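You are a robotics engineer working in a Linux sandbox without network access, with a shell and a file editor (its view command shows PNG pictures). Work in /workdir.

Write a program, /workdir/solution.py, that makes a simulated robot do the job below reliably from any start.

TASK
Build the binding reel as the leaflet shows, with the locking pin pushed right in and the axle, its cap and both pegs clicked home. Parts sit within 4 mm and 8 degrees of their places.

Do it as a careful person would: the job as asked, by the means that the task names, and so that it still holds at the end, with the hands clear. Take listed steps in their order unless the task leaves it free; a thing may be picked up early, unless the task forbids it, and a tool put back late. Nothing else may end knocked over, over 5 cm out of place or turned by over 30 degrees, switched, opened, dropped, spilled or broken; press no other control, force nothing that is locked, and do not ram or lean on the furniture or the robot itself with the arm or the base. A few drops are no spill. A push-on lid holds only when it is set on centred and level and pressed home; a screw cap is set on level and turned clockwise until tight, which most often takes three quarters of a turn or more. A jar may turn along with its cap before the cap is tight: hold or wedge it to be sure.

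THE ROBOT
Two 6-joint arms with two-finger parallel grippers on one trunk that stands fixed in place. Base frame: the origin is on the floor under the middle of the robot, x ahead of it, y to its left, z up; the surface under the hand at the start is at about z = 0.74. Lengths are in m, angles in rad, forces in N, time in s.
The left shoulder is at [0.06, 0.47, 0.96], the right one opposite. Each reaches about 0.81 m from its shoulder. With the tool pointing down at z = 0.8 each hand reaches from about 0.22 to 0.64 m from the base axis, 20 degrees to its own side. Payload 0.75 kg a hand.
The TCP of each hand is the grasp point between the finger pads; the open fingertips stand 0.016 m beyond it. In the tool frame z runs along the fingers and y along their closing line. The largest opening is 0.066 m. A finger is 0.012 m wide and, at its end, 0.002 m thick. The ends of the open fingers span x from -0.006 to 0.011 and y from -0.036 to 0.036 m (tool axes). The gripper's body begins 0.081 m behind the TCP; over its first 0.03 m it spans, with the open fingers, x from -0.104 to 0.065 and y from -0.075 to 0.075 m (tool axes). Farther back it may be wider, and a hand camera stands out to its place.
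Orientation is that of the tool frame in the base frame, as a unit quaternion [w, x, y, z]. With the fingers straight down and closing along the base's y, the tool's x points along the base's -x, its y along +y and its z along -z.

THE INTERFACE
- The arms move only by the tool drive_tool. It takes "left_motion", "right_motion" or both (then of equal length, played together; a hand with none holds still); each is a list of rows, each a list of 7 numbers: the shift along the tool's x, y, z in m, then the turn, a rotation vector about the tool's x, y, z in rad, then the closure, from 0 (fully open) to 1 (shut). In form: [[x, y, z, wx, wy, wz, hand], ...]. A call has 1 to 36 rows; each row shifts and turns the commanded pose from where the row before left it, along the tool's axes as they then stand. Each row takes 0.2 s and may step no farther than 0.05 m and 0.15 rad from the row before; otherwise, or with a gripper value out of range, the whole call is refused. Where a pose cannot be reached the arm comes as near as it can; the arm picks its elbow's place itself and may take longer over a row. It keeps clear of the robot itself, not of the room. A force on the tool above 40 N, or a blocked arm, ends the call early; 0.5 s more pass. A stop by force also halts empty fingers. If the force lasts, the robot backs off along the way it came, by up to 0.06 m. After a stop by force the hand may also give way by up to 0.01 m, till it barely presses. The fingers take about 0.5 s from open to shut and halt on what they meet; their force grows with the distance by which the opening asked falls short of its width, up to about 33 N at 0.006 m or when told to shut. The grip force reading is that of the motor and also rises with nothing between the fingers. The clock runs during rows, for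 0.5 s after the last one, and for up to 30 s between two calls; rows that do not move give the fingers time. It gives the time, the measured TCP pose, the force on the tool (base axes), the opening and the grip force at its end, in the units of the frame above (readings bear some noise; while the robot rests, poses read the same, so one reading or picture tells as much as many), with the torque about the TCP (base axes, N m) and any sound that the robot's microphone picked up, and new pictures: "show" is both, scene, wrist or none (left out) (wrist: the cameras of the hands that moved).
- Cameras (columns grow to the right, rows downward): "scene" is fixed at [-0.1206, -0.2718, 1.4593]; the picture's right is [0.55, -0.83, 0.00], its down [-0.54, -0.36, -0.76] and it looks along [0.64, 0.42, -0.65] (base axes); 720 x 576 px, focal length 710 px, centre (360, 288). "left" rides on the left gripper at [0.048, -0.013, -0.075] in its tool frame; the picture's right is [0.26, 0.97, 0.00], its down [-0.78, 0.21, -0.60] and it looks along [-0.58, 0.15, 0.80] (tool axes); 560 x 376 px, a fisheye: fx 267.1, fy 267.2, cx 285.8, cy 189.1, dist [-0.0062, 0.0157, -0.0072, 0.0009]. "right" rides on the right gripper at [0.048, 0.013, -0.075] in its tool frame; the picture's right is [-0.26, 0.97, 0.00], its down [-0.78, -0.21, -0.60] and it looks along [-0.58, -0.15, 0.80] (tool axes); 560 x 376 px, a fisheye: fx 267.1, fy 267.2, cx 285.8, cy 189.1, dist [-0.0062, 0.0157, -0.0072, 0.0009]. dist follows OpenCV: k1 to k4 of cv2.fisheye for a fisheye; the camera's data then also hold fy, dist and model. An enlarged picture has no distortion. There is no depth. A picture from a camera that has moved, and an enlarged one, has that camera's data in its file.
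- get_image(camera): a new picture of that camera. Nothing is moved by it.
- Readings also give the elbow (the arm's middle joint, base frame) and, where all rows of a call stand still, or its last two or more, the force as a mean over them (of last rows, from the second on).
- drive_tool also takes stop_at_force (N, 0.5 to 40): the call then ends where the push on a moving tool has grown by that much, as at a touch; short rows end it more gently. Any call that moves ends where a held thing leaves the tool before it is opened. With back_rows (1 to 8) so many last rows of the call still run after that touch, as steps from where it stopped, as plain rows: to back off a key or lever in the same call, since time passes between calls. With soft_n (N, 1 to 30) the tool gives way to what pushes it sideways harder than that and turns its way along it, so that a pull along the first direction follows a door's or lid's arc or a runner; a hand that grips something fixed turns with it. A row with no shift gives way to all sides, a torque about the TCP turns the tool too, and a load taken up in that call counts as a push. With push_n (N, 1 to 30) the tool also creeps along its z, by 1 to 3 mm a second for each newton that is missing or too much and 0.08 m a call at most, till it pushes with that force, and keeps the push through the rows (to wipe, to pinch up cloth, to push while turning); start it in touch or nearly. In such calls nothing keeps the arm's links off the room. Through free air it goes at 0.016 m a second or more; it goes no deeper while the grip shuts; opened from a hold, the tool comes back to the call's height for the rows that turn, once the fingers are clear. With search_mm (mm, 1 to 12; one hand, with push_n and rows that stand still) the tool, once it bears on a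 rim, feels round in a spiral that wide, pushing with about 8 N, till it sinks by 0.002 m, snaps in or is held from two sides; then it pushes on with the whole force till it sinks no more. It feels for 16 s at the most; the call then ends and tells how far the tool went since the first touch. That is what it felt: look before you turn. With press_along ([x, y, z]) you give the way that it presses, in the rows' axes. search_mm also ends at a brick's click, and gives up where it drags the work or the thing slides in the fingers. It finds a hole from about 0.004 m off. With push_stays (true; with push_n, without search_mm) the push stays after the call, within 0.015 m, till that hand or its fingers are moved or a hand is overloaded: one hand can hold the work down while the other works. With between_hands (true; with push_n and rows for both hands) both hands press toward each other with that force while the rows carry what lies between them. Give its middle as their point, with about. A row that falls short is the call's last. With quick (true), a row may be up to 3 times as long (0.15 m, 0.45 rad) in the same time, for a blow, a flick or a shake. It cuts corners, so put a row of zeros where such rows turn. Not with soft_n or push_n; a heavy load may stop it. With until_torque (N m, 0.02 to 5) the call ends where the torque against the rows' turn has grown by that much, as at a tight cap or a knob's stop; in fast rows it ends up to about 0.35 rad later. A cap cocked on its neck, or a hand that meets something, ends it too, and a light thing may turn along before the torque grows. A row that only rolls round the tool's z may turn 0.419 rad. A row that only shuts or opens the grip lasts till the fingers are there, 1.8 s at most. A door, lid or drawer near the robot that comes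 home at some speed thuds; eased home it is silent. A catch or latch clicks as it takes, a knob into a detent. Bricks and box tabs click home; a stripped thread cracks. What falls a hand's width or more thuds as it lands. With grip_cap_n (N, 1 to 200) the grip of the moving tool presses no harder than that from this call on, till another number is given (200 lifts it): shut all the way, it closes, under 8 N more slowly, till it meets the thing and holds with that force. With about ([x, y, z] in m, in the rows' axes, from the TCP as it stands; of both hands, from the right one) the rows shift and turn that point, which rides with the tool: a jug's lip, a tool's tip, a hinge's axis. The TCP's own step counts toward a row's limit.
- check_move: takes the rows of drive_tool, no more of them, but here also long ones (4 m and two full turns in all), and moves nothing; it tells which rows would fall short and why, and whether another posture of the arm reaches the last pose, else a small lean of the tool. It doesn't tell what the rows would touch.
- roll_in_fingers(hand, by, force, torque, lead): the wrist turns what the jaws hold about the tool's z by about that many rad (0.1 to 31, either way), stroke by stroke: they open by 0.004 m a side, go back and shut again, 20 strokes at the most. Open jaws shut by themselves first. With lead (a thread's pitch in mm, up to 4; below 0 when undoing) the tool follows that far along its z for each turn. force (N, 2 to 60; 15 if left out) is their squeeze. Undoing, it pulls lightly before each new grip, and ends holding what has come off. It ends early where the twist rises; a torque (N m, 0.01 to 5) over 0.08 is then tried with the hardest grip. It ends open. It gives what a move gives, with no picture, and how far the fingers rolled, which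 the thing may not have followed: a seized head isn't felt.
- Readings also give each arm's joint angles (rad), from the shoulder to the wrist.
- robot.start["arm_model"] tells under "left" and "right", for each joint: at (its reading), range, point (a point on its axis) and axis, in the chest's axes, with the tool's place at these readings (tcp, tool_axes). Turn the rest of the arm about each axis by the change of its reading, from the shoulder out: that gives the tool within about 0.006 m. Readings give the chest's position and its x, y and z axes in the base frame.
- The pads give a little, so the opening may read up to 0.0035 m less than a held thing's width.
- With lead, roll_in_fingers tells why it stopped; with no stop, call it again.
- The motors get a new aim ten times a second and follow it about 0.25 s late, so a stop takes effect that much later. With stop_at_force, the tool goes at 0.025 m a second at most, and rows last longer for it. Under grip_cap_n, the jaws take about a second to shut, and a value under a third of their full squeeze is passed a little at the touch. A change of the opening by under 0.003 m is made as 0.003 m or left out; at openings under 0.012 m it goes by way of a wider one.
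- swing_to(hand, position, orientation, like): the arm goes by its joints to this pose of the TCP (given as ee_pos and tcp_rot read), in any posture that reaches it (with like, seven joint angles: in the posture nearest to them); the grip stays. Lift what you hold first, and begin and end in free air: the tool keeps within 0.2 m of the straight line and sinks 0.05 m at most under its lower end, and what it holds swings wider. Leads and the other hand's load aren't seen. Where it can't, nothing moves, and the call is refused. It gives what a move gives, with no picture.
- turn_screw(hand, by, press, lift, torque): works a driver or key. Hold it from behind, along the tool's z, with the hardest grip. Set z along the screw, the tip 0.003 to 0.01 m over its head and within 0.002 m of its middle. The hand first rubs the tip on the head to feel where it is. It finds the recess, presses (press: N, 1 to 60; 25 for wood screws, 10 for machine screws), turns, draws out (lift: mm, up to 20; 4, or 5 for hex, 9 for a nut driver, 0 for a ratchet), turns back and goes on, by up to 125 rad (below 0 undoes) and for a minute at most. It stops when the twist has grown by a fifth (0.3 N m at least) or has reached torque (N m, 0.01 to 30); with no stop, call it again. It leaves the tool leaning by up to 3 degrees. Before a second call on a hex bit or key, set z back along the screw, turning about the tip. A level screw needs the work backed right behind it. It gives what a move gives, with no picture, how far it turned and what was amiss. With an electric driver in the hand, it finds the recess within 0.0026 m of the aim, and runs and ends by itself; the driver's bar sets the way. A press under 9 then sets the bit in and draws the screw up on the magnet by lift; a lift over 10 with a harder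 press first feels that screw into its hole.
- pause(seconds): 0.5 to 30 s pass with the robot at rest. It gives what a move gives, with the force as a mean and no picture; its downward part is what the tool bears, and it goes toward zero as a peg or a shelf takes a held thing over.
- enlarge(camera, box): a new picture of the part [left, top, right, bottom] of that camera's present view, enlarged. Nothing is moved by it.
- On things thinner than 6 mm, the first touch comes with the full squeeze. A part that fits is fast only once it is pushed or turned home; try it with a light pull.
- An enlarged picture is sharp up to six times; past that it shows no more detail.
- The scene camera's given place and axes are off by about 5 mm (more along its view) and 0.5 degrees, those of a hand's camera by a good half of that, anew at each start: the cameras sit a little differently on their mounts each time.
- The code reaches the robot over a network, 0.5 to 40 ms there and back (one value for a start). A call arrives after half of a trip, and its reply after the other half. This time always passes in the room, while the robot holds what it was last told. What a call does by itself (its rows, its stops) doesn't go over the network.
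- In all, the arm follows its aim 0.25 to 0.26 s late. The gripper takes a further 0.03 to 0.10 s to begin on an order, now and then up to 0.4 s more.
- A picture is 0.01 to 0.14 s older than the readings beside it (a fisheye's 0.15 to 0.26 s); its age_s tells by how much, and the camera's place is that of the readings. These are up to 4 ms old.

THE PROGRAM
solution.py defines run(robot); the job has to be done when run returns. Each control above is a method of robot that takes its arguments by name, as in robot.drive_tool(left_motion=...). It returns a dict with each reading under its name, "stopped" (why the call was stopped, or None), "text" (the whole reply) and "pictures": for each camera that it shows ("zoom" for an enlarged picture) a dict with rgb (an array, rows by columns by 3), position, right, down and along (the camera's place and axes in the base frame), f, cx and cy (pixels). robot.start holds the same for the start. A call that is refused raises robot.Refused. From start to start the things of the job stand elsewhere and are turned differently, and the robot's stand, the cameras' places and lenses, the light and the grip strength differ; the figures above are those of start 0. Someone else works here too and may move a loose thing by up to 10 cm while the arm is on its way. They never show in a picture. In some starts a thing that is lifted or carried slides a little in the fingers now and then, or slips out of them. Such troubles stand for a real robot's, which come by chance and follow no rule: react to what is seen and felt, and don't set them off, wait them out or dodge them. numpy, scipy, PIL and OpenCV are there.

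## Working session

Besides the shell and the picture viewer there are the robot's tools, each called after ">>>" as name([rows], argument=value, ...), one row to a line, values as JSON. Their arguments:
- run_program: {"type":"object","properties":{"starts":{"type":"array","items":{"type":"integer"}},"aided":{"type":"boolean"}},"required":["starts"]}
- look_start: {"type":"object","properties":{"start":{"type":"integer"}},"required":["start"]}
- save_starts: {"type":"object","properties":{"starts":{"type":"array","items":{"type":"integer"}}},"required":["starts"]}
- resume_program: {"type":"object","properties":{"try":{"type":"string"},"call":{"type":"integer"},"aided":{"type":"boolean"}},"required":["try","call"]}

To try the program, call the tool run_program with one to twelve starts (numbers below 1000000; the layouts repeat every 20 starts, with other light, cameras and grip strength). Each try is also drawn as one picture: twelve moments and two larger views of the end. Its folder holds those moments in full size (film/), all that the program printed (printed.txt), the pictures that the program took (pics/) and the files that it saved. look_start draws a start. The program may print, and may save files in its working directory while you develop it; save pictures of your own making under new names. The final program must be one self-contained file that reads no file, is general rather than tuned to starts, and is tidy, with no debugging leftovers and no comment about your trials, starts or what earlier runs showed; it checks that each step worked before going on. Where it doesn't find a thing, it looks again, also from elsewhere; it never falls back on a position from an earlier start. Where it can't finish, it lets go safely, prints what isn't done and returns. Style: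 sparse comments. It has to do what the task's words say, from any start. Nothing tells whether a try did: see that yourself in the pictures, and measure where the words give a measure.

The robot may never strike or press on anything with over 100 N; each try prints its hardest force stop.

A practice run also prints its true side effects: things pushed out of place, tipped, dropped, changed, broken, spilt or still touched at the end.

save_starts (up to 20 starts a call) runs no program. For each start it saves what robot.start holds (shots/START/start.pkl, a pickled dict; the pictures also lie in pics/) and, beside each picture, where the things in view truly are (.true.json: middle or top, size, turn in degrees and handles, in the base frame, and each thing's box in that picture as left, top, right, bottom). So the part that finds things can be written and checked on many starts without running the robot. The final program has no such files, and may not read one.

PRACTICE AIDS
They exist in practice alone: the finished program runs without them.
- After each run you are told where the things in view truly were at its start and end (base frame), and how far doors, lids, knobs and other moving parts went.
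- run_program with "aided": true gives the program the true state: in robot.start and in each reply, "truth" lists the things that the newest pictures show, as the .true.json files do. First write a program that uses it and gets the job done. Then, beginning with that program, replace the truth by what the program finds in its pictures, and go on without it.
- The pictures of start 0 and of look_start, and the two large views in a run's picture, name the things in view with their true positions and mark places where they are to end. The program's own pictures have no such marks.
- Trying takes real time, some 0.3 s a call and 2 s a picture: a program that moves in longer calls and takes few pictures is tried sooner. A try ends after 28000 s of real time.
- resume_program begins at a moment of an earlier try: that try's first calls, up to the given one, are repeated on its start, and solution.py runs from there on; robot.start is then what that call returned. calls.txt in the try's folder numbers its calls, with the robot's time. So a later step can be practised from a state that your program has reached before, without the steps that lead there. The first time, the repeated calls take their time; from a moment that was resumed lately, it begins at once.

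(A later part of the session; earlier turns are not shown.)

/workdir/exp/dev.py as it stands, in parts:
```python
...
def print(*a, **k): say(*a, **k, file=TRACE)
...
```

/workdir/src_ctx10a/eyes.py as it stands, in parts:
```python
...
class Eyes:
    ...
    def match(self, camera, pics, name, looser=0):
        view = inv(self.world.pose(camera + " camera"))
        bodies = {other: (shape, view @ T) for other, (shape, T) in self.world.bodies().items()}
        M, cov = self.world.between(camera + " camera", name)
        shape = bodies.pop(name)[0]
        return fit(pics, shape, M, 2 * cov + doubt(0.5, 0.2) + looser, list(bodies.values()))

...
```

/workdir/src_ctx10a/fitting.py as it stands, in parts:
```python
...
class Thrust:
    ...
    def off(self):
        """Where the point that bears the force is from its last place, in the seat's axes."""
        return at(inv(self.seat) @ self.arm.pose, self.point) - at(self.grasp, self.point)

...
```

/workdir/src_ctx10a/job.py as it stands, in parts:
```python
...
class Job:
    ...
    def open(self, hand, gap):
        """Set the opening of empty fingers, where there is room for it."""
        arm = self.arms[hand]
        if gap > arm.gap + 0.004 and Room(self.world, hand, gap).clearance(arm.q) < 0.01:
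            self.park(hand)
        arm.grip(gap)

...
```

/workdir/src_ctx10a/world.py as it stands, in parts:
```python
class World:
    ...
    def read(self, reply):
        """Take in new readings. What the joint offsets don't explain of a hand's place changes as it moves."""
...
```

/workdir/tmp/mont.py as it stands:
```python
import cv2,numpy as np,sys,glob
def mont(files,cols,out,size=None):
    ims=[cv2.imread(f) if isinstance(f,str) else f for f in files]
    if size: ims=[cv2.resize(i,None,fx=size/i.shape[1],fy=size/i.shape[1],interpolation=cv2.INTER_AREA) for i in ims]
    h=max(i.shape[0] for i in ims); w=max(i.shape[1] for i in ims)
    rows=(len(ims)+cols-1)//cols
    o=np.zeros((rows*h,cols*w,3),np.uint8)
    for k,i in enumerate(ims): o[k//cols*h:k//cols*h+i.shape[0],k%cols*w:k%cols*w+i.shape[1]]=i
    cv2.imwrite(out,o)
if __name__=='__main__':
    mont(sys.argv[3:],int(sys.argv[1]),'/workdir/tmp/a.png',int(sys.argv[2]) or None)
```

```bash
cd /workdir; cat > tmp/ax.py <<'EOF'
import glob,re,sys
name=sys.argv[1]; prev={"axle":"== pin","cap":"== crank disc"}[name]
for d in sorted(glob.glob('runs/04[2-9]_start*')+glob.glob('runs/05*_start*')):
    if len(sys.argv)>2 and d<'runs/'+sys.argv[2]: continue
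    try: L=open(d+'/trace.txt').read().split('\n')
    except: continue
    a=[i for i,l in enumerate(L) if l.startswith(prev)]; b=[i for i,l in enumerate(L) if l.startswith('== '+name)]
    if not a or not b: continue
    out=[];last=None;on=False
    for l in L[a[0]:b[0]]:
        if l.startswith('hold down'): on=True
        if l.startswith('  press'): last=l
        if l.startswith('  proud'):
            m=re.match(r'  press (\S+) (\S+) off \[(.*?)\] F \[(.*?)\]',last)
            out.append(f"{m[2]}N off[{' '.join('%.1f'%float(x) for x in m[3].split())}] F[{' '.join('%.0f'%float(x) for x in m[4].split())}] proud {float(l.split()[1]):.1f} {l.split()[-1]}")
    print(d[5:],' | '.join(out))
EOF
python tmp/ax.py axle
```

```text
044_start101 13N off[-1.3 3.5 -5.3] F[1 1 13] proud 0.5 True
044_start102 13N off[-0.6 2.5 -3.2] F[-4 -0 17] proud 0.4 True
044_start103 11N off[0.6 3.6 -2.7] F[1 -0 12] proud 0.3 True
044_start104 11N off[-1.8 2.0 -3.9] F[-2 -3 19] proud 0.1 True
044_start105 16N off[-5.0 2.8 -10.4] F[0 -1 18] proud 0.4 True
044_start106 11N off[-0.0 1.3 -3.3] F[-0 -3 14] proud 0.4 True
044_start107 13N off[-0.8 2.0 -3.0] F[4 -3 18] proud 0.4 True
044_start108 16N off[-5.2 1.8 -20.8] F[0 -2 18] proud 0.5 True
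044_start109 16N off[-3.2 -0.3 -12.5] F[0 -4 19] proud 0.4 True
044_start110 11N off[-1.2 1.2 -3.0] F[-3 -1 14] proud 0.6 True
044_start111 3N off[-1.1 -0.5 -1.2] F[-1 -4 10] proud 0.5 True
045_start112 16N off[0.4 4.0 -4.2] F[5 -1 21] proud 0.5 True
045_start113 16N off[-0.2 1.5 -9.0] F[2 -2 20] proud 0.6 True
045_start114 13N off[-0.9 3.8 -6.2] F[2 -1 14] proud 0.3 True
045_start115 11N off[-0.6 2.3 -4.8] F[-1 0 13] proud 0.3 True
045_start116 13N off[-0.1 2.5 -3.6] F[-2 0 16] proud 0.6 True
045_start117 11N off[-0.9 1.8 -2.8] F[-1 -2 19] proud 0.3 True
045_start118 16N off[-6.9 3.6 -15.7] F[-0 -1 18] proud 2.8 False | 22N off[-3.7 5.8 -7.0] F[-5 -3 28] proud 1.9 False | 22N off[-4.0 4.2 -5.9] F[-6 -2 26] proud 2.6 False | 22N off[-2.6 3.1 -4.6] F[-6 -3 26] proud 2.6 False | 16N off[-5.2 -29.1 -30.7] F[-2 -1 1] proud 6.7 False | 7N off[-3.5 -8.7 -20.1] F[-2 -3 2] proud 1.0 False
045_start119 13N off[-0.6 2.0 -7.2] F[-0 -3 18] proud 0.6 True
045_start120 13N off[-0.6 2.2 -4.3] F[-3 -3 22] proud 0.4 True
045_start125 11N off[-0.7 2.3 -4.5] F[-1 -3 20] proud 0.3 True
045_start127 13N off[-2.1 1.6 -3.1] F[-3 -5 23] proud 0.3 True
045_start130 11N off[0.3 1.6 -3.3] F[-1 -1 14] proud 0.6 True
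```

```bash
cd /workdir; python tmp/ax.py cap; ls exp
```

```text
044_start101 9N off[-2.0 -2.3 -3.9] F[-6 5 12] proud -0.2 True
044_start102 11N off[-0.9 -3.7 -3.9] F[-1 -3 10] proud -0.3 True
044_start103 9N off[0.2 -3.5 -6.2] F[-5 -4 12] proud -0.5 True
044_start104 9N off[-1.4 -3.5 -5.0] F[-6 -2 12] proud -0.1 True
044_start105 9N off[-2.3 -3.2 -5.7] F[-5 5 13] proud -0.5 True
044_start106 9N off[-1.2 -1.6 -4.3] F[-3 1 10] proud 0.2 True
044_start107 9N off[-2.1 -2.7 -5.6] F[-5 2 12] proud -0.4 True
044_start108 11N off[-2.5 -1.9 -4.5] F[-4 -2 13] proud -0.6 True
044_start109 7N off[-0.2 -2.2 -4.7] F[0 -1 7] proud 0.2 True
044_start111 11N off[-3.0 -3.1 -5.3] F[-5 2 15] proud -0.9 True
045_start112 9N off[-2.0 -3.9 -5.9] F[-7 3 15] proud -0.9 True
045_start113 11N off[-1.1 -4.1 -5.6] F[-10 1 14] proud -0.4 True
045_start114 9N off[-0.4 -1.5 -4.0] F[-5 2 12] proud -0.3 True
045_start115 7N off[-1.6 -3.1 -4.2] F[-5 -1 9] proud -0.8 True
045_start116 9N off[-2.7 -2.4 -5.3] F[-5 4 13] proud -0.4 True
045_start117 9N off[-2.1 -1.3 -5.8] F[-4 -1 11] proud -1.9 True
045_start118 11N off[-0.8 -2.3 -4.1] F[-0 -6 11] proud 0.1 True
045_start119 9N off[-2.1 -2.6 -4.7] F[-4 -1 10] proud -0.7 True
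045_start120 9N off[-2.0 -1.7 -6.4] F[-3 -0 10] proud 0.3 True
045_start125 9N off[-1.3 -2.5 -7.0] F[-3 -0 10] proud 0.9 True
045_start127 11N off[-3.4 -2.9 -6.4] F[-9 2 14] proud -1.4 True
045_start130 9N off[-3.1 -3.7 -5.3] F[-6 8 12] proud -0.6 True
bore.py
common.py
dev.py
e1.py
e2.py
e3.py
e4.py
e5.py
e6.py
e7.py
e8.py
e9.py
f1.py
f2.py
f3.py
g1.py
g2.py
g3.py
g4.py
g5.py
g6.py
h1.py
inject.py
pool_all.py
```

```bash
cd /workdir; cat tmp/lib.py | head -50; cat exp/inject.py; cat exp/res*.py 2>/dev/null | head -60; cat tmp/c4.py
```

```text
import os,json,glob,pickle,sys,time
for f in os.environ.get('MODS','kin shapes colours vision parts world arm eyes find plan slide fitting job').split():
    if os.path.exists(f'/workdir/src/{f}.py'): exec(compile(open(f'/workdir/src/{f}.py').read(),f,'exec'))
sys.path.insert(0,'/workdir/tmp')
from mont import mont
np.set_printoptions(suppress=True,linewidth=200,precision=2)
def loadpic(png):
    d=json.load(open(png[:-4]+'.json')); d['rgb']=cv2.imread(png)[...,::-1]; return Picture(d)
def draw(pic,items,scale=1,others=(),im=None):
    if im is None: im=cv2.resize(np.clip(pic.rgb,0,255).astype(np.uint8)[...,::-1],None,fx=scale,fy=scale,interpolation=cv2.INTER_CUBIC)
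    for k,(shape,M) in enumerate(items):
        e=visible_edges(pic,shape,M,[o for j,o in enumerate(items) if j!=k]+list(others),4.0)
        if not len(e['p']): continue
        o,s=edge_peaks(pic,e,3,1)
        for p,oo,ss in zip(e['px'],o[:,0],s[:,0]):
            q=np.round((p+0.5)*scale-0.5).astype(int)
            im[max(q[1],0):q[1]+1+(scale>1),max(q[0],0):q[0]+1+(scale>1)]=(0,255,0) if abs(oo)<1 and ss>.15 else (255,0,255)
    return im
def hitz(pic,px,z,C=None):
    C=pic.pose if C is None else C
    r=pic.rays(px)@C[:3,:3].T
    return C[:3,3]+r*((z-C[2,3])/r[...,2:])
MM = np.array([1e3] * 3 + [57.3] * 3)

START = int(os.getcwd().split("start")[-1])
RNG = np.random.default_rng(START + 1000)
TO_DROP = list(RNG.choice(POOL, N_DROP, replace=False))
say("drops", [str(n) for n in TO_DROP])
DROP = {}
_attach, _follow = World.attach, Arm.follow
def attach(self, name, parent):
    _attach(self, name, parent)
    if parent in SIDE and name in TO_DROP:
        TO_DROP.remove(name); DROP[parent] = "lift" if RNG.random() < .25 else "route"
def follow(self, path, pace=1.0, tries=4):
    plan = DROP.get(self.hand)
    if plan == "lift" or (plan and len(path) == 20):
        del DROP[self.hand]
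        k = int(RNG.integers(1, len(path) - 2)) if len(path) > 3 else len(path) - 1
        _follow(self, path[:max(k, 1)], pace)
        self.closure = float(1 - min(self.gap + .016, .066) / .066)
        self.drive([q + SAG for q in path[k:k + 2]], 4, pace)
        print("INJECTED", plan, k, self.pose[:3, 3])
        raise Trouble("injected drop")
    return _follow(self, path, pace, tries)
World.attach, Arm.follow = attach, follow

_lose = Job.lose
class Hopeless(Exception): pass
def lose(self, name):
    try: _lose(self, name)
    except Trouble as t:
        if "nowhere" in str(t): raise Hopeless(str(t))
        raise
Job.lose = lose

def _run(robot):
    job, failed = Job(robot), []
    job.survey(); job.slide_base()
    for name in PARTS:
        if PARTS[name].host in failed or (name == "bar" and any("peg" in f for f in failed)) or (name == "pin" and "post" in failed):
            failed.append(name); continue
        try:
            job.mount(name)
        except (Trouble, Hopeless) as t:
            say("GAVE UP", name, t); print("GAVE UP", name, t); failed.append(name)
            job.recover(); job.finish()
    job.finish()
    say("failed", failed)
exec(open('/workdir/tmp/v.py').read().split("if __na"+"me__")[0])
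cam,W,pics=load_look('044_start110',488,True); name='roll'
print(W.pose('base')[:3,3],np.degrees(yaw_of(W.pose('base'))),base_station(W)[:3,3],np.degrees(yaw_of(base_station(W))),W.offsets)
C=Choices(W,name)
for h in SIDE:
    for i,g in enumerate(C.grasps[:2]):
        print(h,i,'access',C.access(h,turned(name,g),W.pose(name))[0],'worth',C.worth(h,i,0),C.worth(h,i))
        room=Room(W,h,g.width+.008,skip=(name,*ROBOT)); part=PARTS[name]
        for spin in ANY_SPIN:
            Ts=[W.pose('base')@part.place@spun(spin)@along(d)@g.pose for d in (.02,part.stroke+.02)]; e=[room.ease(T) for T in Ts]
            if min(x[1] for x in e)>-1: print('   ',round(np.degrees(spin)),[round(float(x[1]),2) for x in e],[round(float(room.clearance(x[0],.02))*1000) for x in e],e[0][0])
```

```bash
cd /workdir; cat src/eyes.py; grep -n "bar\|Trying\|Giving" runs/045_start113/trace.txt | cut -c1-220 | tail -32
```

```text
def white_of(rgb):
    """The camera's colour cast, from the pixels that are nearly grey."""
    rgb = np.asarray(rgb, float)[::3, ::3, :3].reshape(-1, 3)
    value = rgb.max(1)
    white = np.median(rgb[(value - rgb.min(1) < 0.2 * value) & (value > 90) & (value < 245)], 0)
    return white / white.mean()


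class Eyes:
    """Takes pictures and tells the world's filter where the things in them are."""

    def __init__(self, robot, world):
        self.robot, self.world, self.lens, self.white = robot, world, {}, {}
        for camera, data in robot.start["pictures"].items():
            self.white[camera] = white_of(data["rgb"])
            pic = self.lens[camera] = Picture(data, self.white[camera])
            if camera in SIDE:
                mount = inv(read_pose(robot.start, camera)) @ pic.pose
                world.put(camera + " camera", camera, mount, doubt((3, 3, 5), 0.35))
            else:
                world.put("scene camera", None, pic.pose, doubt((4, 4, 7), 0.4))

    def shoot(self, camera, spots=()):
        """The whole view, and an enlarged picture of each ball (centre, radius) that is in it."""
        self.world.read(self.robot.pause(seconds=0.5))
        lens, view = self.lens[camera], inv(self.world.pose(camera + " camera"))
        shots = [self.robot.get_image(camera=camera)["pictures"][camera]]
        for centre, radius in spots:
            c = at(view, centre)
            px, half = lens.project(c), max(radius / np.linalg.norm(c) * lens.f[0], 45)
            if c[2] > 0 and lens.shows(px, 10) and half < 190:
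                px = np.clip(px, half, np.maximum(lens.size - half, half))
                box = np.clip(np.r_[px - half, px + half], 0, np.tile(lens.size, 2))
                shots.append(self.robot.enlarge(camera=camera, box=[int(b) for b in box])["pictures"]["zoom"])
        return [Picture(data, self.white[camera]) for data in shots]

    def match(self, camera, pics, name, looser=0):
        view = inv(self.world.pose(camera + " camera"))
        bodies = {other: (shape, view @ T) for other, (shape, T) in self.world.bodies().items()}
        M, cov = self.world.between(camera + " camera", name)
        shape = bodies.pop(name)[0]
        return fit(pics, shape, M, 2 * cov + doubt(0.5, 0.2) + looser, list(bodies.values()))

    def measure(self, camera, pics, name):
        """Refine where a thing is; tells whether it was seen. A poor match is tried again with more leeway."""
        seen, leeway = self.match(camera, pics, name), 0
        if seen is None or seen.support < 40 * seen.share:
            return False
        for wider in (3, 8):
            if seen.share < 0.72 - 0.02 * wider:
                play = wider ** 2 * (self.world.play(name) if name in SHAPES else doubt(1.5, 0.2))
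                other = self.match(camera, pics, name, play)
                if other and other.share > max(seen.share + 0.13, 0.6) and other.support > 1.15 * seen.support:
                    seen, leeway = other, play
        loose = name in PARTS and self.world.parent[name] not in (*SIDE, PARTS[name].host)
        good = seen.share > (0.58 if name == "base" else 0.42) and seen.support > 25 and seen.firm >= 0.25 * loose - 0.01
        if good:
            self.world.loosen(name if name in SHAPES else name + " camera", leeway)
            self.world.observe(camera + " camera", name, seen)
        return good

    def look(self, camera, names, spots=()):
        pics = self.shoot(camera, spots)
        return {name for name in names if self.measure(camera, pics, name)}

    def sightings(self, camera, name, middle, reach, spots=()):
        """Fits, the likeliest first, for a thing that lies loose within that reach of a point."""
        world, pics, options = self.world, self.shoot(camera, spots), []
        view, shape = inv(world.pose(camera + " camera")), SHAPES[name]
        others = {other: (shape, view @ T) for other, (shape, T) in world.bodies().items()}
        load = {member: inv(others[name][1]) @ others.pop(member)[1] for member in world.family(name)[::-1]}
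        for score, T in likely_poses(world, camera, pics[0], name, middle, reach):
            around = [*others.values(), *[(SHAPES[member], view @ T @ load[member]) for member in load if member != name]]
            leeway = doubt((8, 8, 10), 3) if name in SUPPORTS else carried(doubt(4, 7), pose(shape.middle))
            seen = fit(pics, shape, view @ T, leeway, around)
            if seen and seen.share > 0.5 and name == "crank disc":
                seen = fit(pics, shape, turned_to_handle(pics[-1], view, seen.pose, around), leeway, around)
            if seen and seen.share > 0.5 and seen.support > 20 and score > 0.5:
                merit = seen.share / 2 if name in SUPPORTS else (seen.firm + 0.05) * coloured(pics[-1], shape, seen.pose, around)
                options.append((score * seen.share ** 2 * merit, seen))
        return [seen for rating, seen in sorted(options, key=lambda pair: -pair[0]) if rating > 0.05]

    def suppose(self, name, T):
        """Take it that a loose thing is near that pose."""
        if name in SUPPORTS:
            self.world.put(name, None, level(T), doubt((30, 30, 0.3), (0.1, 0.1, 10)))
        else:
            self.world.put(name, None, T, carried(doubt((30, 30, 4), 10), pose(SHAPES[name].middle, T[:3, :3].T)))

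    def confirm(self, camera, name, middle, radius):
        """Find a loose thing from close by; tells whether it is there beyond doubt."""
        reach = np.full(2, 0.025 + 0.3 * radius)
        for seen in self.sightings(camera, name, middle[:2], reach, [(middle, radius + 0.015)])[:1]:
            if seen.share > 0.6 if name in SUPPORTS else seen.firm > (0.55 if name == "bar" else 0.3):
                T = self.world.pose(camera + " camera") @ seen.pose
                self.suppose(name, T)
                self.world.observe(camera + " camera", name, seen)
                return True
        return False

    def calibrate(self, hand):
        """Find how the hand's camera sits from the outlines of its open fingers."""
        return self.look(hand, [hand], [(at(self.world.pose(hand), (0.004, 0, 0)), 0.055)])
18:SEARCH bar [0.45 0.59 0.75]
19: #47 find s bar True 0.67/0.45/40 [682. 229. 752.] 0.68/0.13/44 [354. 172. 773.] true [0.449, 0.566, 0.754] 0
21: #54 find l bar True 0.65/0.57/260 [674. 237. 752.] 0.57/0.49/135 [674. 237. 754.] true [0.449, 0.566, 0.754] 0
404:Trying again: the bar lies where the fingers can't take it.
405:Trying again: the bar lies where the fingers can't take it.
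411:SEARCH bar [0.68 0.24 0.75]
412: #853 find s bar True 0.75/0.37/46 [667. 232. 751.] 0.64/0.27/45 [264. 183. 775.] true [0.449, 0.566, 0.754] 0
414: #859 find l bar False true [0.449, 0.566, 0.754] 0
416: #865 find l bar True 0.84/0.50/351 [681. 239. 758.] true [0.449, 0.566, 0.754] 0
417: #868 find l bar True 0.55/0.16/51 [656. 349. 746.] 0.55/0.16/51 [656. 349. 746.] 0.61/0.11/27 [433. 283. 772.] true [0.449, 0.566, 0.754] 0
419: #874 find l bar False true [0.449, 0.566, 0.754] 0
421: #880 find l bar False true [0.449, 0.566, 0.754] 0
422: #884 find l bar False true [0.449, 0.566, 0.754] 0
423: #887 find l bar False true [0.449, 0.566, 0.754] 0
424: #890 find l bar True 0.53/0.18/35 [661. 511. 744.] true [0.449, 0.566, 0.754] 0
426: #897 find l bar False true [0.449, 0.566, 0.754] 0
428: #903 find l bar False true [0.449, 0.566, 0.754] 0
429: #907 find l bar True 0.65/0.18/40 [498. 275. 752.] 0.56/0.15/26 [651. 119. 751.] 0.62/0.13/27 [497. 274. 749.] true [0.449, 0.566, 0.754] 0
431: #913 find l bar False true [0.449, 0.566, 0.754] 0
433: #919 find l bar True 0.64/0.33/166 [510. 246. 769.] true [0.449, 0.566, 0.754] 0
435: #926 find l bar False true [0.449, 0.566, 0.754] 0
437: #932 find l bar True 0.80/0.26/324 [680. 131. 753.] true [0.449, 0.566, 0.754] 0
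438: #935 find l bar True 0.67/0.50/32 [684. 235. 751.] true [0.449, 0.566, 0.754] 0
439: #940 find r bar False true [0.449, 0.566, 0.754] 0
440: #944 find l bar True 0.53/0.37/21 [692. 239. 755.] true [0.449, 0.566, 0.754] 0
442: #950 find l bar True 0.56/0.45/129 [674. 235. 750.] true [0.449, 0.566, 0.754] 0
444: #956 find l bar True 0.79/0.67/341 [677. 236. 751.] 0.56/0.42/169 [677. 236. 751.] 0.58/0.40/238 [680. 231. 748.] true [0.449, 0.566, 0.754] 0
445:  TRUE bar age 0 [  12.55 -296.06  -43.95] tilt 0 base [0.394, 0.212, 0.766] 173.0
446:== bar call 956 t 1619.7 real 3087 cpu 442
447:Giving up: the bar lies where the fingers can't take it. Not in place: bar.
```

```bash
cd /workdir; cat tmp/v.py; cat src/find.py
```

```text
# usage: v.py run size look[:pic] ...   overlays of the estimates after each look -> tmp/a.png
exec(open('/workdir/tmp/lib.py').read())
def mk(cls,d): o=cls.__new__(cls); o.__dict__.update(d); return o
def load_look(run,n,after=True):
    d=sorted(glob.glob(f'/workdir/runs/{run}*'))[0]+'/looks/%04d'%n
    cam,w,pics=pickle.load(open(d+'.pkl','rb'))
    if after and os.path.exists(d+'.after'): w=pickle.load(open(d+'.after','rb'))
    out=[]
    for p in pics:
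        p=mk(Picture,p); p.rgb=(cv2.imdecode(p.rgb,1)[...,::-1] if p.rgb.dtype==np.uint8 else p.rgb).astype(np.float32); p.tone=np.log(p.rgb+25); out.append(p)
    return cam,mk(World,w),out
def shown(cam,W,pic,raw=False,hands=False):
    if raw: return np.clip(pic.rgb,0,255).astype(np.uint8)[...,::-1].copy()
    V=inv(W.pose(cam+' camera')); B={n:(s,V@T) for n,(s,T) in W.bodies().items()}
    return draw(pic,[v for n,v in B.items() if 'arm' not in n and (hands or n not in SIDE)],others=[v for n,v in B.items() if 'arm' in n or (n in SIDE and not hands)])
if __name__=='__main__':
    run,size=sys.argv[1],int(sys.argv[2]); ims=[]
    for a in sys.argv[3:]:
        raw='r' in a; hands='h' in a; before='b' in a; a=a.strip('rhb'); n,_,i=a.partition(':')
        cam,W,pics=load_look(run,int(n),not before)
        for k in ([int(i)] if i else range(len(pics))):
            k=min(k,len(pics)-1); im=shown(cam,W,pics[k],raw,hands)
            if not raw and size<500:
                r=shown(cam,W,pics[k],True); m=cv2.dilate((im!=r).any(2).astype(np.uint8),np.ones((2,2)))>0
                g=(im[...,1]==255)&(im[...,0]==0); g=cv2.dilate(g.astype(np.uint8),np.ones((2,2)))>0
                r[m]=(255,0,255); r[g]=(0,255,0); im=r
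            cv2.putText(im,f'{n} {cam}',(5,25),0,.8,(255,255,0),2); ims.append(im)
    mont(ims,1400//size,'/workdir/tmp/a.png',size)


# The directions, in a thing's own frame, that may point down when it lies loose.
WHEEL_RESTS = X, -Z, -Z - 0.3 * X, -Z - 0.7 * X, -Z - 1.7 * X
RESTS = {"post": (-Z, X, -X, Y, -Y), "pin": (X - 0.076 * Z,), "axle": (X + 0.036 * Z,), "spacer": (X, -Z),
         "plain disc": WHEEL_RESTS, "roll": WHEEL_RESTS, "crank disc": WHEEL_RESTS, "cap": (X, Z, -Z),
         "first peg": (X, -Z), "second peg": (X, -Z), "bar": (-Z, Y)}
SUPPORTS = "base", "red tray", "green tray"


def field_for(world, name):
    """The middle and half size of the part of the table where a thing may be."""
    if name in SUPPORTS:
        return np.array([0.46, 0.2]), np.array([0.3, 0.66])
    left, right = (world.pose(tray)[:2, 3] for tray in ("red tray", "green tray"))
    return (left + right) / 2 + (0.015, 0), np.array([0.22, (left - right)[1] / 2 + 0.26])


def resting_poses(name):
    """Ways in which a thing can lie on a level support with its middle over the origin."""
    shape, poses = SHAPES[name], []
    for down in RESTS.get(name, [-Z]):
        T = inv(aim(shape.middle, -down, X if abs(down[1]) > 0.5 else Y))
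        T = raised(T, -at(T, shape.corners)[:, 2].min())
        alike = shape.tubes and abs(down[2]) == 1 and down[0] == 0
        poses += [spun(yaw) @ T for yaw in np.linspace(0, 2 * np.pi, 1 if alike else 48, endpoint=False)]
    return poses


def support_height(bodies, point):
    tops = [bodies[name][1][2, 3] + (DECK if name == "base" else TRAY - TABLE) for name in SUPPORTS
            if name in bodies and (abs(at(inv(bodies[name][1]), point)[:2]) < SHAPES[name].corners[:, :2].max(0)).all()]
    return max(tops, default=TABLE)


def edge_field(image, faint):
    """Edge strengths from 0 to 1 as complex numbers whose angles are twice those of the edges."""
    g = (cv2.Scharr(image, -1, 1, 0) + 1j * cv2.Scharr(image, -1, 0, 1)) / 16
    g = (np.atleast_3d(g) ** 2).sum(2)
    return g / (np.abs(g) + faint ** 2)


def top_view(pic, camera, grid, colours, others, window):
    """The picture laid on a level grid, as planes of evidence for these colours and for edges.

    With a window, colours count only where they stand out from so many cells around.
    """
    eye, local = camera[:3, 3], at(inv(camera), grid)
    pixel = np.linalg.norm(local, axis=2).min() / pic.f[0]
    pic = pic.reduced(max(int(np.linalg.norm(grid[0, 1] - grid[0, 0]) / pixel), 1))
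    px = pic.project(local)
    rgb, coarse = pic.sample(pic.rgb, px), grid[::3, ::3]
    rays, hidden = unit(coarse - eye).reshape(-1, 3), False
    for name, (shape, T) in others.items():
        far, colour = shape.first_hit(at(inv(T), eye), rays @ T[:3, :3])
        hidden |= np.isfinite(far) & ((colour == WOOD) | (name not in SUPPORTS))
    hidden = cv2.resize(hidden.reshape(coarse.shape[:2]).astype(np.float32), grid.shape[1::-1])
    tone, unlike = np.log(rgb + 25), 1
    if window:
        ground = np.log(cv2.medianBlur(np.uint8(np.clip(rgb, 0, 255)), window | 1) + np.float32(25))
        unlike = np.clip(np.linalg.norm(tone - ground, axis=2) / 0.2 - 0.25, 0, 1)
    edges = edge_field(tone, 0.12)
    planes = [looks_like(rgb, colour) * unlike for colour in colours] + [edges.real, edges.imag]
    return np.float32(planes * ((1 - hidden) * pic.shows(px, 1) * (local[..., 2] > 0)))


def stencil(solids, T, eye, centre, cell, half, colours):
    """What the planes of a top view would show round `centre` with these (colour, corners) at pose T."""
    paint = np.zeros((2 * half + 1,) * 2, np.uint8)
    for colour, corners in sorted(solids, key=lambda solid: at(T, solid[1])[:, 2].max()):
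        rays = at(T, corners) - eye
        spots = (eye + rays * (centre[2] - eye[2]) / rays[:, 2:] - centre)[:, 1::-1] / cell + half
        cv2.fillConvexPoly(paint, cv2.convexHull(np.round(spots * 8).astype(np.int32)), colour + 1, shift=3)
    body = np.float32(paint > 0)
    ring, edges = cv2.dilate(body, np.ones((7, 7))) - body, edge_field(cv2.blur(body, (3, 3)), 0.4)
    planes = [(inside - ring * inside.sum() / (ring.sum() + 1)) / body.sum()
              for inside in (np.float32(paint == colour + 1) for colour in colours)]
    return np.float32(planes + [part / np.abs(edges).sum() for part in (edges.real, edges.imag)])


def likely_poses(world, camera, pic, name, middle, reach, count=12):
    """Where a thing, with all that it carries, may lie within that reach of a point, by matching its silhouette."""
    shape, view, tile = SHAPES[name], world.pose(camera + " camera"), 56
    others, eye = world.bodies(), view[:3, 3]
    solids = [(solid.colour, at(inv(world.pose(name)) @ others[member][1], solid.points))
              for member in world.family(name) for solid in SHAPES[member].solids]
    others = {other: body for other, body in others.items() if other not in world.family(name)}
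    colours = list({colour for colour, _ in solids})
    cell = max(shape.radius / 24, 0.001)
    half, poses, found = int(shape.radius / cell * 1.5) + 8, resting_poses(name), []
    counts, size = np.ceil(np.multiply(reach, 2) / cell / tile).astype(int), tile + 2 * half
    x, y = (m + (np.arange(n * tile + 2 * half) - half - n * tile / 2) * cell for m, n in zip(middle, counts))
    height = TABLE + (shape.middle[2] if name in SUPPORTS else 0.02)
    grid = np.dstack([*np.meshgrid(x, y, indexing="ij"), np.full((len(x), len(y)), height)])
    planes = top_view(pic, view, grid, colours, others, name in PARTS and int(2.5 * np.median(np.ptp(shape.corners, axis=0)) / cell))
    for i, j in np.ndindex(*counts):
        patch = planes[:, i * tile:i * tile + size, j * tile:j * tile + size]
        if patch[:len(colours)].sum() < 40:
            continue
        centre, spectrum = grid[i * tile + size // 2, j * tile + size // 2], fft.rfft2(patch, (160, 160))
        floor = support_height(others, centre) if name in PARTS else TABLE
        for T in poses:
            lift = floor + at(T, shape.middle)[2] - height
            T = pose(centre + (centre - eye) * lift / (height - eye[2]) - Z * at(T, shape.middle)[2]) @ T
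            wanted = fft.rfft2(stencil(solids, T, eye, centre, cell, half, colours), (160, 160))
            _, score, _, spot = cv2.minMaxLoc(fft.irfft2((spectrum * wanted.conj()).sum(0))[:tile, :tile])
            shift = (np.array(spot[::-1]) - tile // 2) * cell * (1 + lift / (height - eye[2]))
            if (abs(at(T, shape.middle)[:2] + shift - middle) < np.add(reach, 0.01)).all():
                found.append((score, pose(np.r_[shift, 0]) @ T))
    kept = []
    for score, T in sorted(found, key=lambda pair: -pair[0]):
        if len(kept) < count and all(np.linalg.norm(at(T, shape.middle) - at(other, shape.middle)) > shape.radius / 3
                                     or np.linalg.norm(apart(T, other)[3:]) > 0.45 for _, other in kept):
            kept.append((score, T))
    if name in PARTS and PARTS[name].cradle is not None:
        T = world.pose(PARTS[name].tray) @ PARTS[name].cradle
        kept += [(1, T)] * bool((abs(at(T, shape.middle)[:2] - middle) < reach).all())
    return kept


def turned_to_handle(pic, view, M, others):
    """The crank disc's pose, turned and flipped to where its handle shows or else lies hidden near the ground."""
    points, options = SHAPES["crank disc"].solids[1].points, []
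    points = np.vstack([points, (points + points.mean(0)) / 2])
    for flip, spin in itertools.product((0, np.pi), np.arange(48) * np.pi / 24):
        N = M @ pose(R=rot(X * flip)) @ spun(spin)
        c = at(N, points)
        shown = pic.shows(pic.project(c))
        for shape, T in [(SHAPES["plain disc"], M), *others]:
            shown &= shape.first_hit(inv(T)[:3, 3], unit(c) @ T[:3, :3])[0] > np.linalg.norm(c, axis=1) - 0.002
        rgb = pic.sample(pic.rgb, pic.project(c)[None])
        evidence = np.mean(shown * (2 * looks_like(rgb, WOOD) - looks_like(rgb, YELLOW) - 1))
        options.append((evidence - abs(at(inv(view), c)[:, 2].min() - TRAY), N))
    return max(options, key=lambda pair: pair[0])[1]
```

```bash
cd /workdir; sed -n 1,24p runs/045_start113/trace.txt | cut -c1-200; rm -f tmp/a.png; python tmp/v.py 045_start113 700 47:0r 54:0r 54:1 956:0
```

```text
 #4 l: left 0.88/0.71/593 3.9mm 0.5d
 #8 r: right 0.88/0.73/581 1.0mm 1.3d
SEARCH green tray (0.45, -0.1)
 #12 find s green tray True 0.88/0.74/226 [438. -36. 759.] 0.81/0.56/203 [438. -36. 760.] true [0.444, -0.034, 0.755] 0
 #15 r: 
 #17 find r green tray True 0.77/0.44/177 [460. -37. 750.] 0.73/0.42/154 [460. -36. 751.] true [0.444, -0.034, 0.755] 0
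SEARCH red tray (0.45, 0.5)
 #20 find s red tray True 0.97/0.95/123 [438. 584. 754.] 0.88/0.77/125 [438. 584. 754.] true [0.444, 0.59, 0.754] 0
 #23 l: green tray -
 #25 find l red tray True 0.94/0.82/229 [426. 604. 751.] 0.86/0.70/236 [426. 604. 751.] 0.65/0.09/161 [408. 572. 767.] true [0.444, 0.59, 0.754] 0
SEARCH base (0.45, 0.2)
 #28 find s base True 0.95/0.93/213 [407. 275. 762.] 0.84/0.71/133 [406. 275. 764.] true [0.411, 0.28, 0.766] 0
 #31 l: red tray 0.84/0.61/171 9.6mm 1.4d; green tray -
 #34 find l base True 0.97/0.97/569 [412. 272. 763.] 0.60/0.45/399 [413. 272. 764.] true [0.411, 0.28, 0.766] 0
 #36 s: base 0.95/0.93/182 9.2mm 0.5d; red tray 0.91/0.81/145 2.4mm 0.3d; green tray 0.81/0.53/206 10.7mm 1.7d
 #40 r: base 0.94/0.92/278 11.8mm 2.8d; red tray 0.85/0.67/143 1.0mm 0.2d; green tray 0.50/0.13/37 1.1mm 0.2d; green tray 0.75/0.37/48 1.4mm 0.2d
 #44 l: base 0.87/0.82/285 4.4mm 0.6d; red tray 0.98/0.97/144 2.2mm 0.1d; green tray 0.55/0.05/24 1.2mm 0.1d; green tray 0.52/0.03/23 1.5mm 0.0d; green tray 0.52/0.03/23 1.7mm 0.0d
SEARCH bar [0.45 0.59 0.75]
 #47 find s bar True 0.67/0.45/40 [682. 229. 752.] 0.68/0.13/44 [354. 172. 773.] true [0.449, 0.566, 0.754] 0
 #51 l: base 0.98/0.98/136 3.4mm 0.1d; red tray -; green tray 0.96/0.00/36 1.7mm 0.2d
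 #54 find l bar True 0.65/0.57/260 [674. 237. 752.] 0.57/0.49/135 [674. 237. 754.] true [0.449, 0.566, 0.754] 0
 #58 s: base 0.95/0.94/211 0.4mm 0.1d; red tray 0.95/0.91/119 0.4mm 0.1d; green tray 0.79/0.45/212 2.3mm 0.3d
== survey call 58 t 150.0 real 308 cpu 54
base off [ 11.57  64.46 -69.52] -1.0 0.33
```

View /workdir/tmp/a.png

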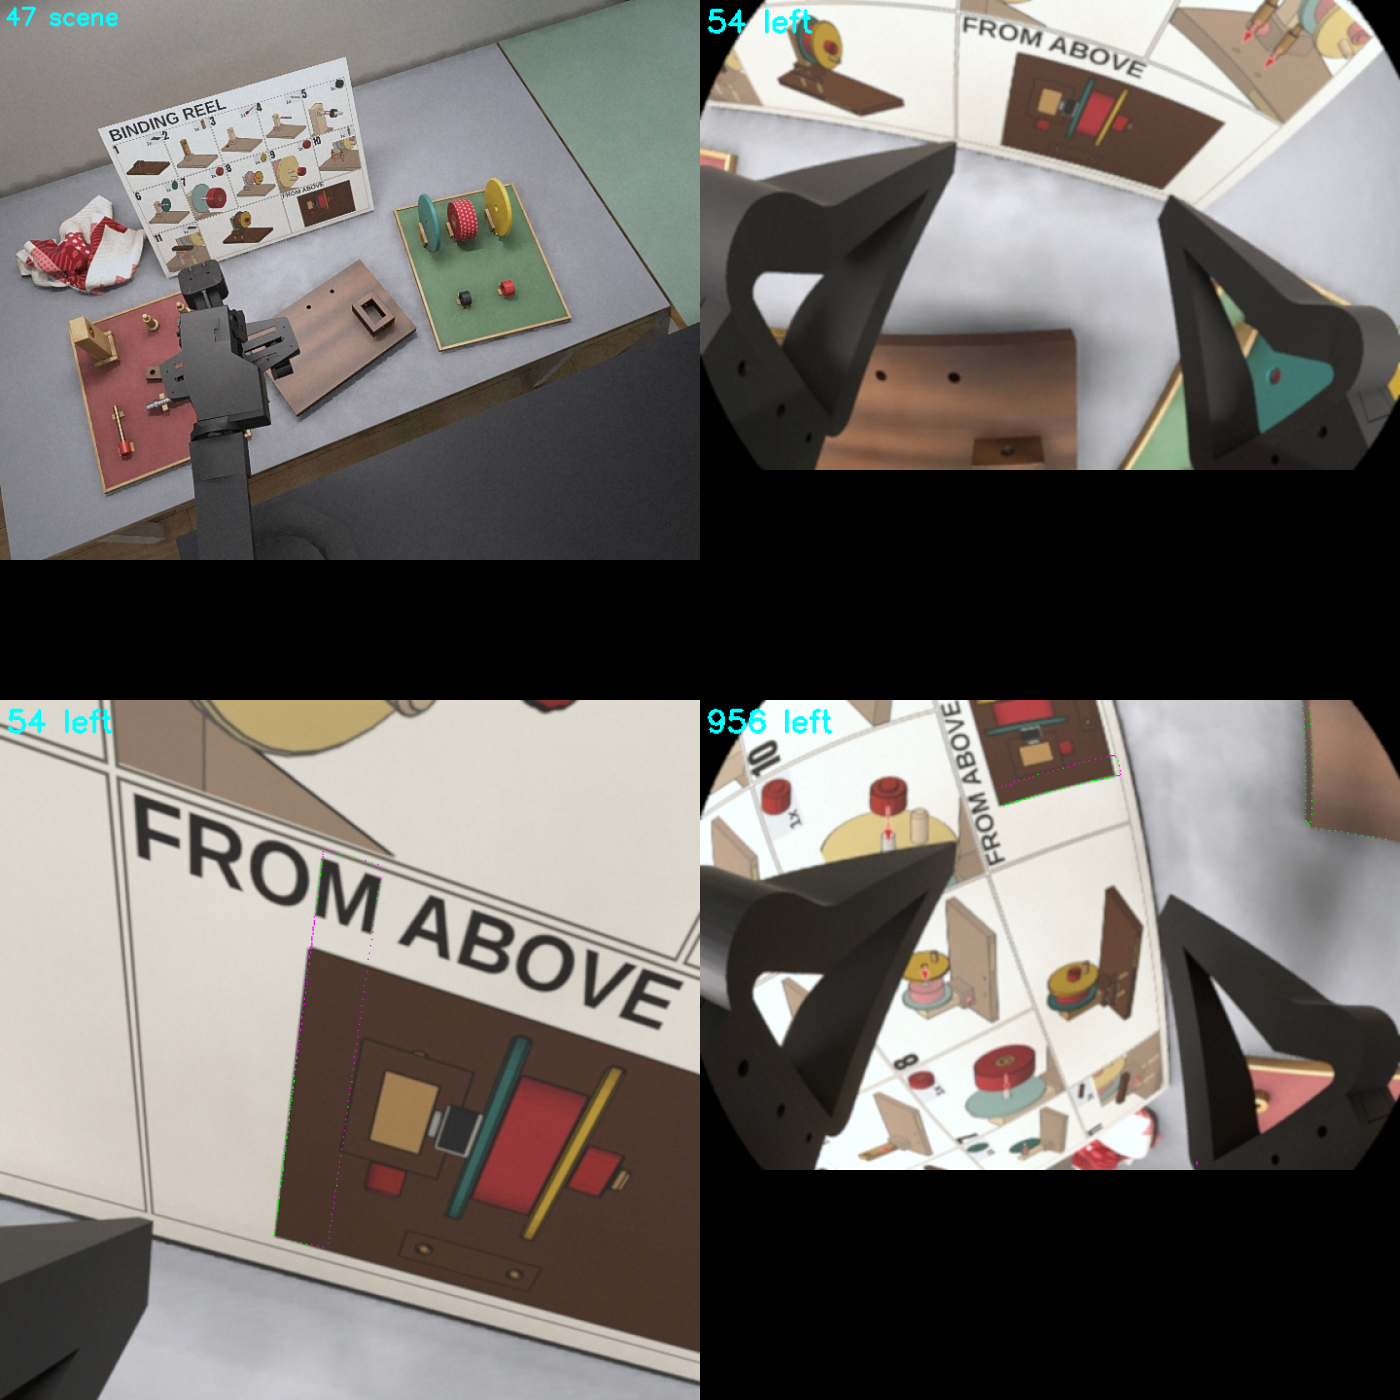

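```bash
cd /workdir; for d in runs/04[0-5]_start*; do awk '/== survey/{exit} /find [lr] bar/{l=$0} END{print l}' $d/trace.txt | cut -c1-120 | awk -v d=$d '{print substr(d,6), $6, $7,$8,$9}' ; done | column -c 200; grep -n "^\(place\|Trying\|fetch\|  miss\|  engaged\|  press\|  trim\|  proud\|hold\)" runs/045_start120/trace.txt | awk '/fetch cap/{p=1} /fetch first peg/{p=0} p' | cut -c1-130
```

```text
332:fetch cap from green tray right 0.48 [-0.01  0.65 -0.76]
334:  trim 1.2516058760894873
338:place cap 0.42 [ 0.68  0.44 -0.59]
354:Trying again: the cap won't go in.
355:place cap 0.44 [ 0.69  0.43 -0.59]
371:Trying again: the cap won't go in.
377:place cap 0.44 [ 0.68  0.43 -0.59]
384:  miss [3.29 3.74 1.8 ] [0.38 0.07 0.2 ] ['left']
385:  trim 1.0748422435775187
386:  press 14.5 0.5 off [ 2.42  1.47 16.27] F [-0.9  -0.51  0.76] 
387:  press 11.3 1.5 off [ 1.34  0.84 14.55] F [-2.93  1.49  3.87] 
388:  press 9.5 1.5 off [ 0.88 -0.88 13.11] F [-4.57  2.21  3.79] 
389:  press 8.5 1.5 off [ 1.04 -1.13 13.07] F [-4.28  0.94  3.29] 
390:  press 11.1 2.0 off [ 1.13 -1.17 13.21] F [ 3.04 -3.5   0.9 ] W
391:  press 11.2 2.5 off [-0.1  -1.51 11.6 ] F [ 3.17 -4.6   1.59] W
392:  press 8.5 1.5 off [ 0.52 -2.06 11.71] F [-5.73  0.8   3.38] 
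393:  press 9.7 2.0 off [-1.85  2.09  3.7 ] F [ 4.4  -3.96 -1.17] W
395:  engaged [-0.39  2.08  2.83]
396:  press 0.0 1.5 off [ 0.29  1.27 -0.27] F [-3.81  1.49  2.49] 
397:  press -3.3 3 off [ 0.3  -0.81 -2.18] F [-6.47  2.87  4.89] 
398:hold down [ 0.11 -0.07  0.02] [-0.04 -0.29 -0.96]
400:  press -3.9 4 off [ 0.65 -1.38 -2.77] F [ 1.46 -2.33  3.7 ] 
401:  press -4.3 7 off [-0.25 -0.49 -3.3 ] F [ 0.13 -2.85  6.04] 
403:  press -4.8 9 off [-1.99 -1.67 -6.37] F [-2.78 -0.3   9.84] 
406:  proud 0.29482513550713185 [-0.03  0.04  0.29 -0.11  0.07  0.  ] Truebash: column: command not found
```

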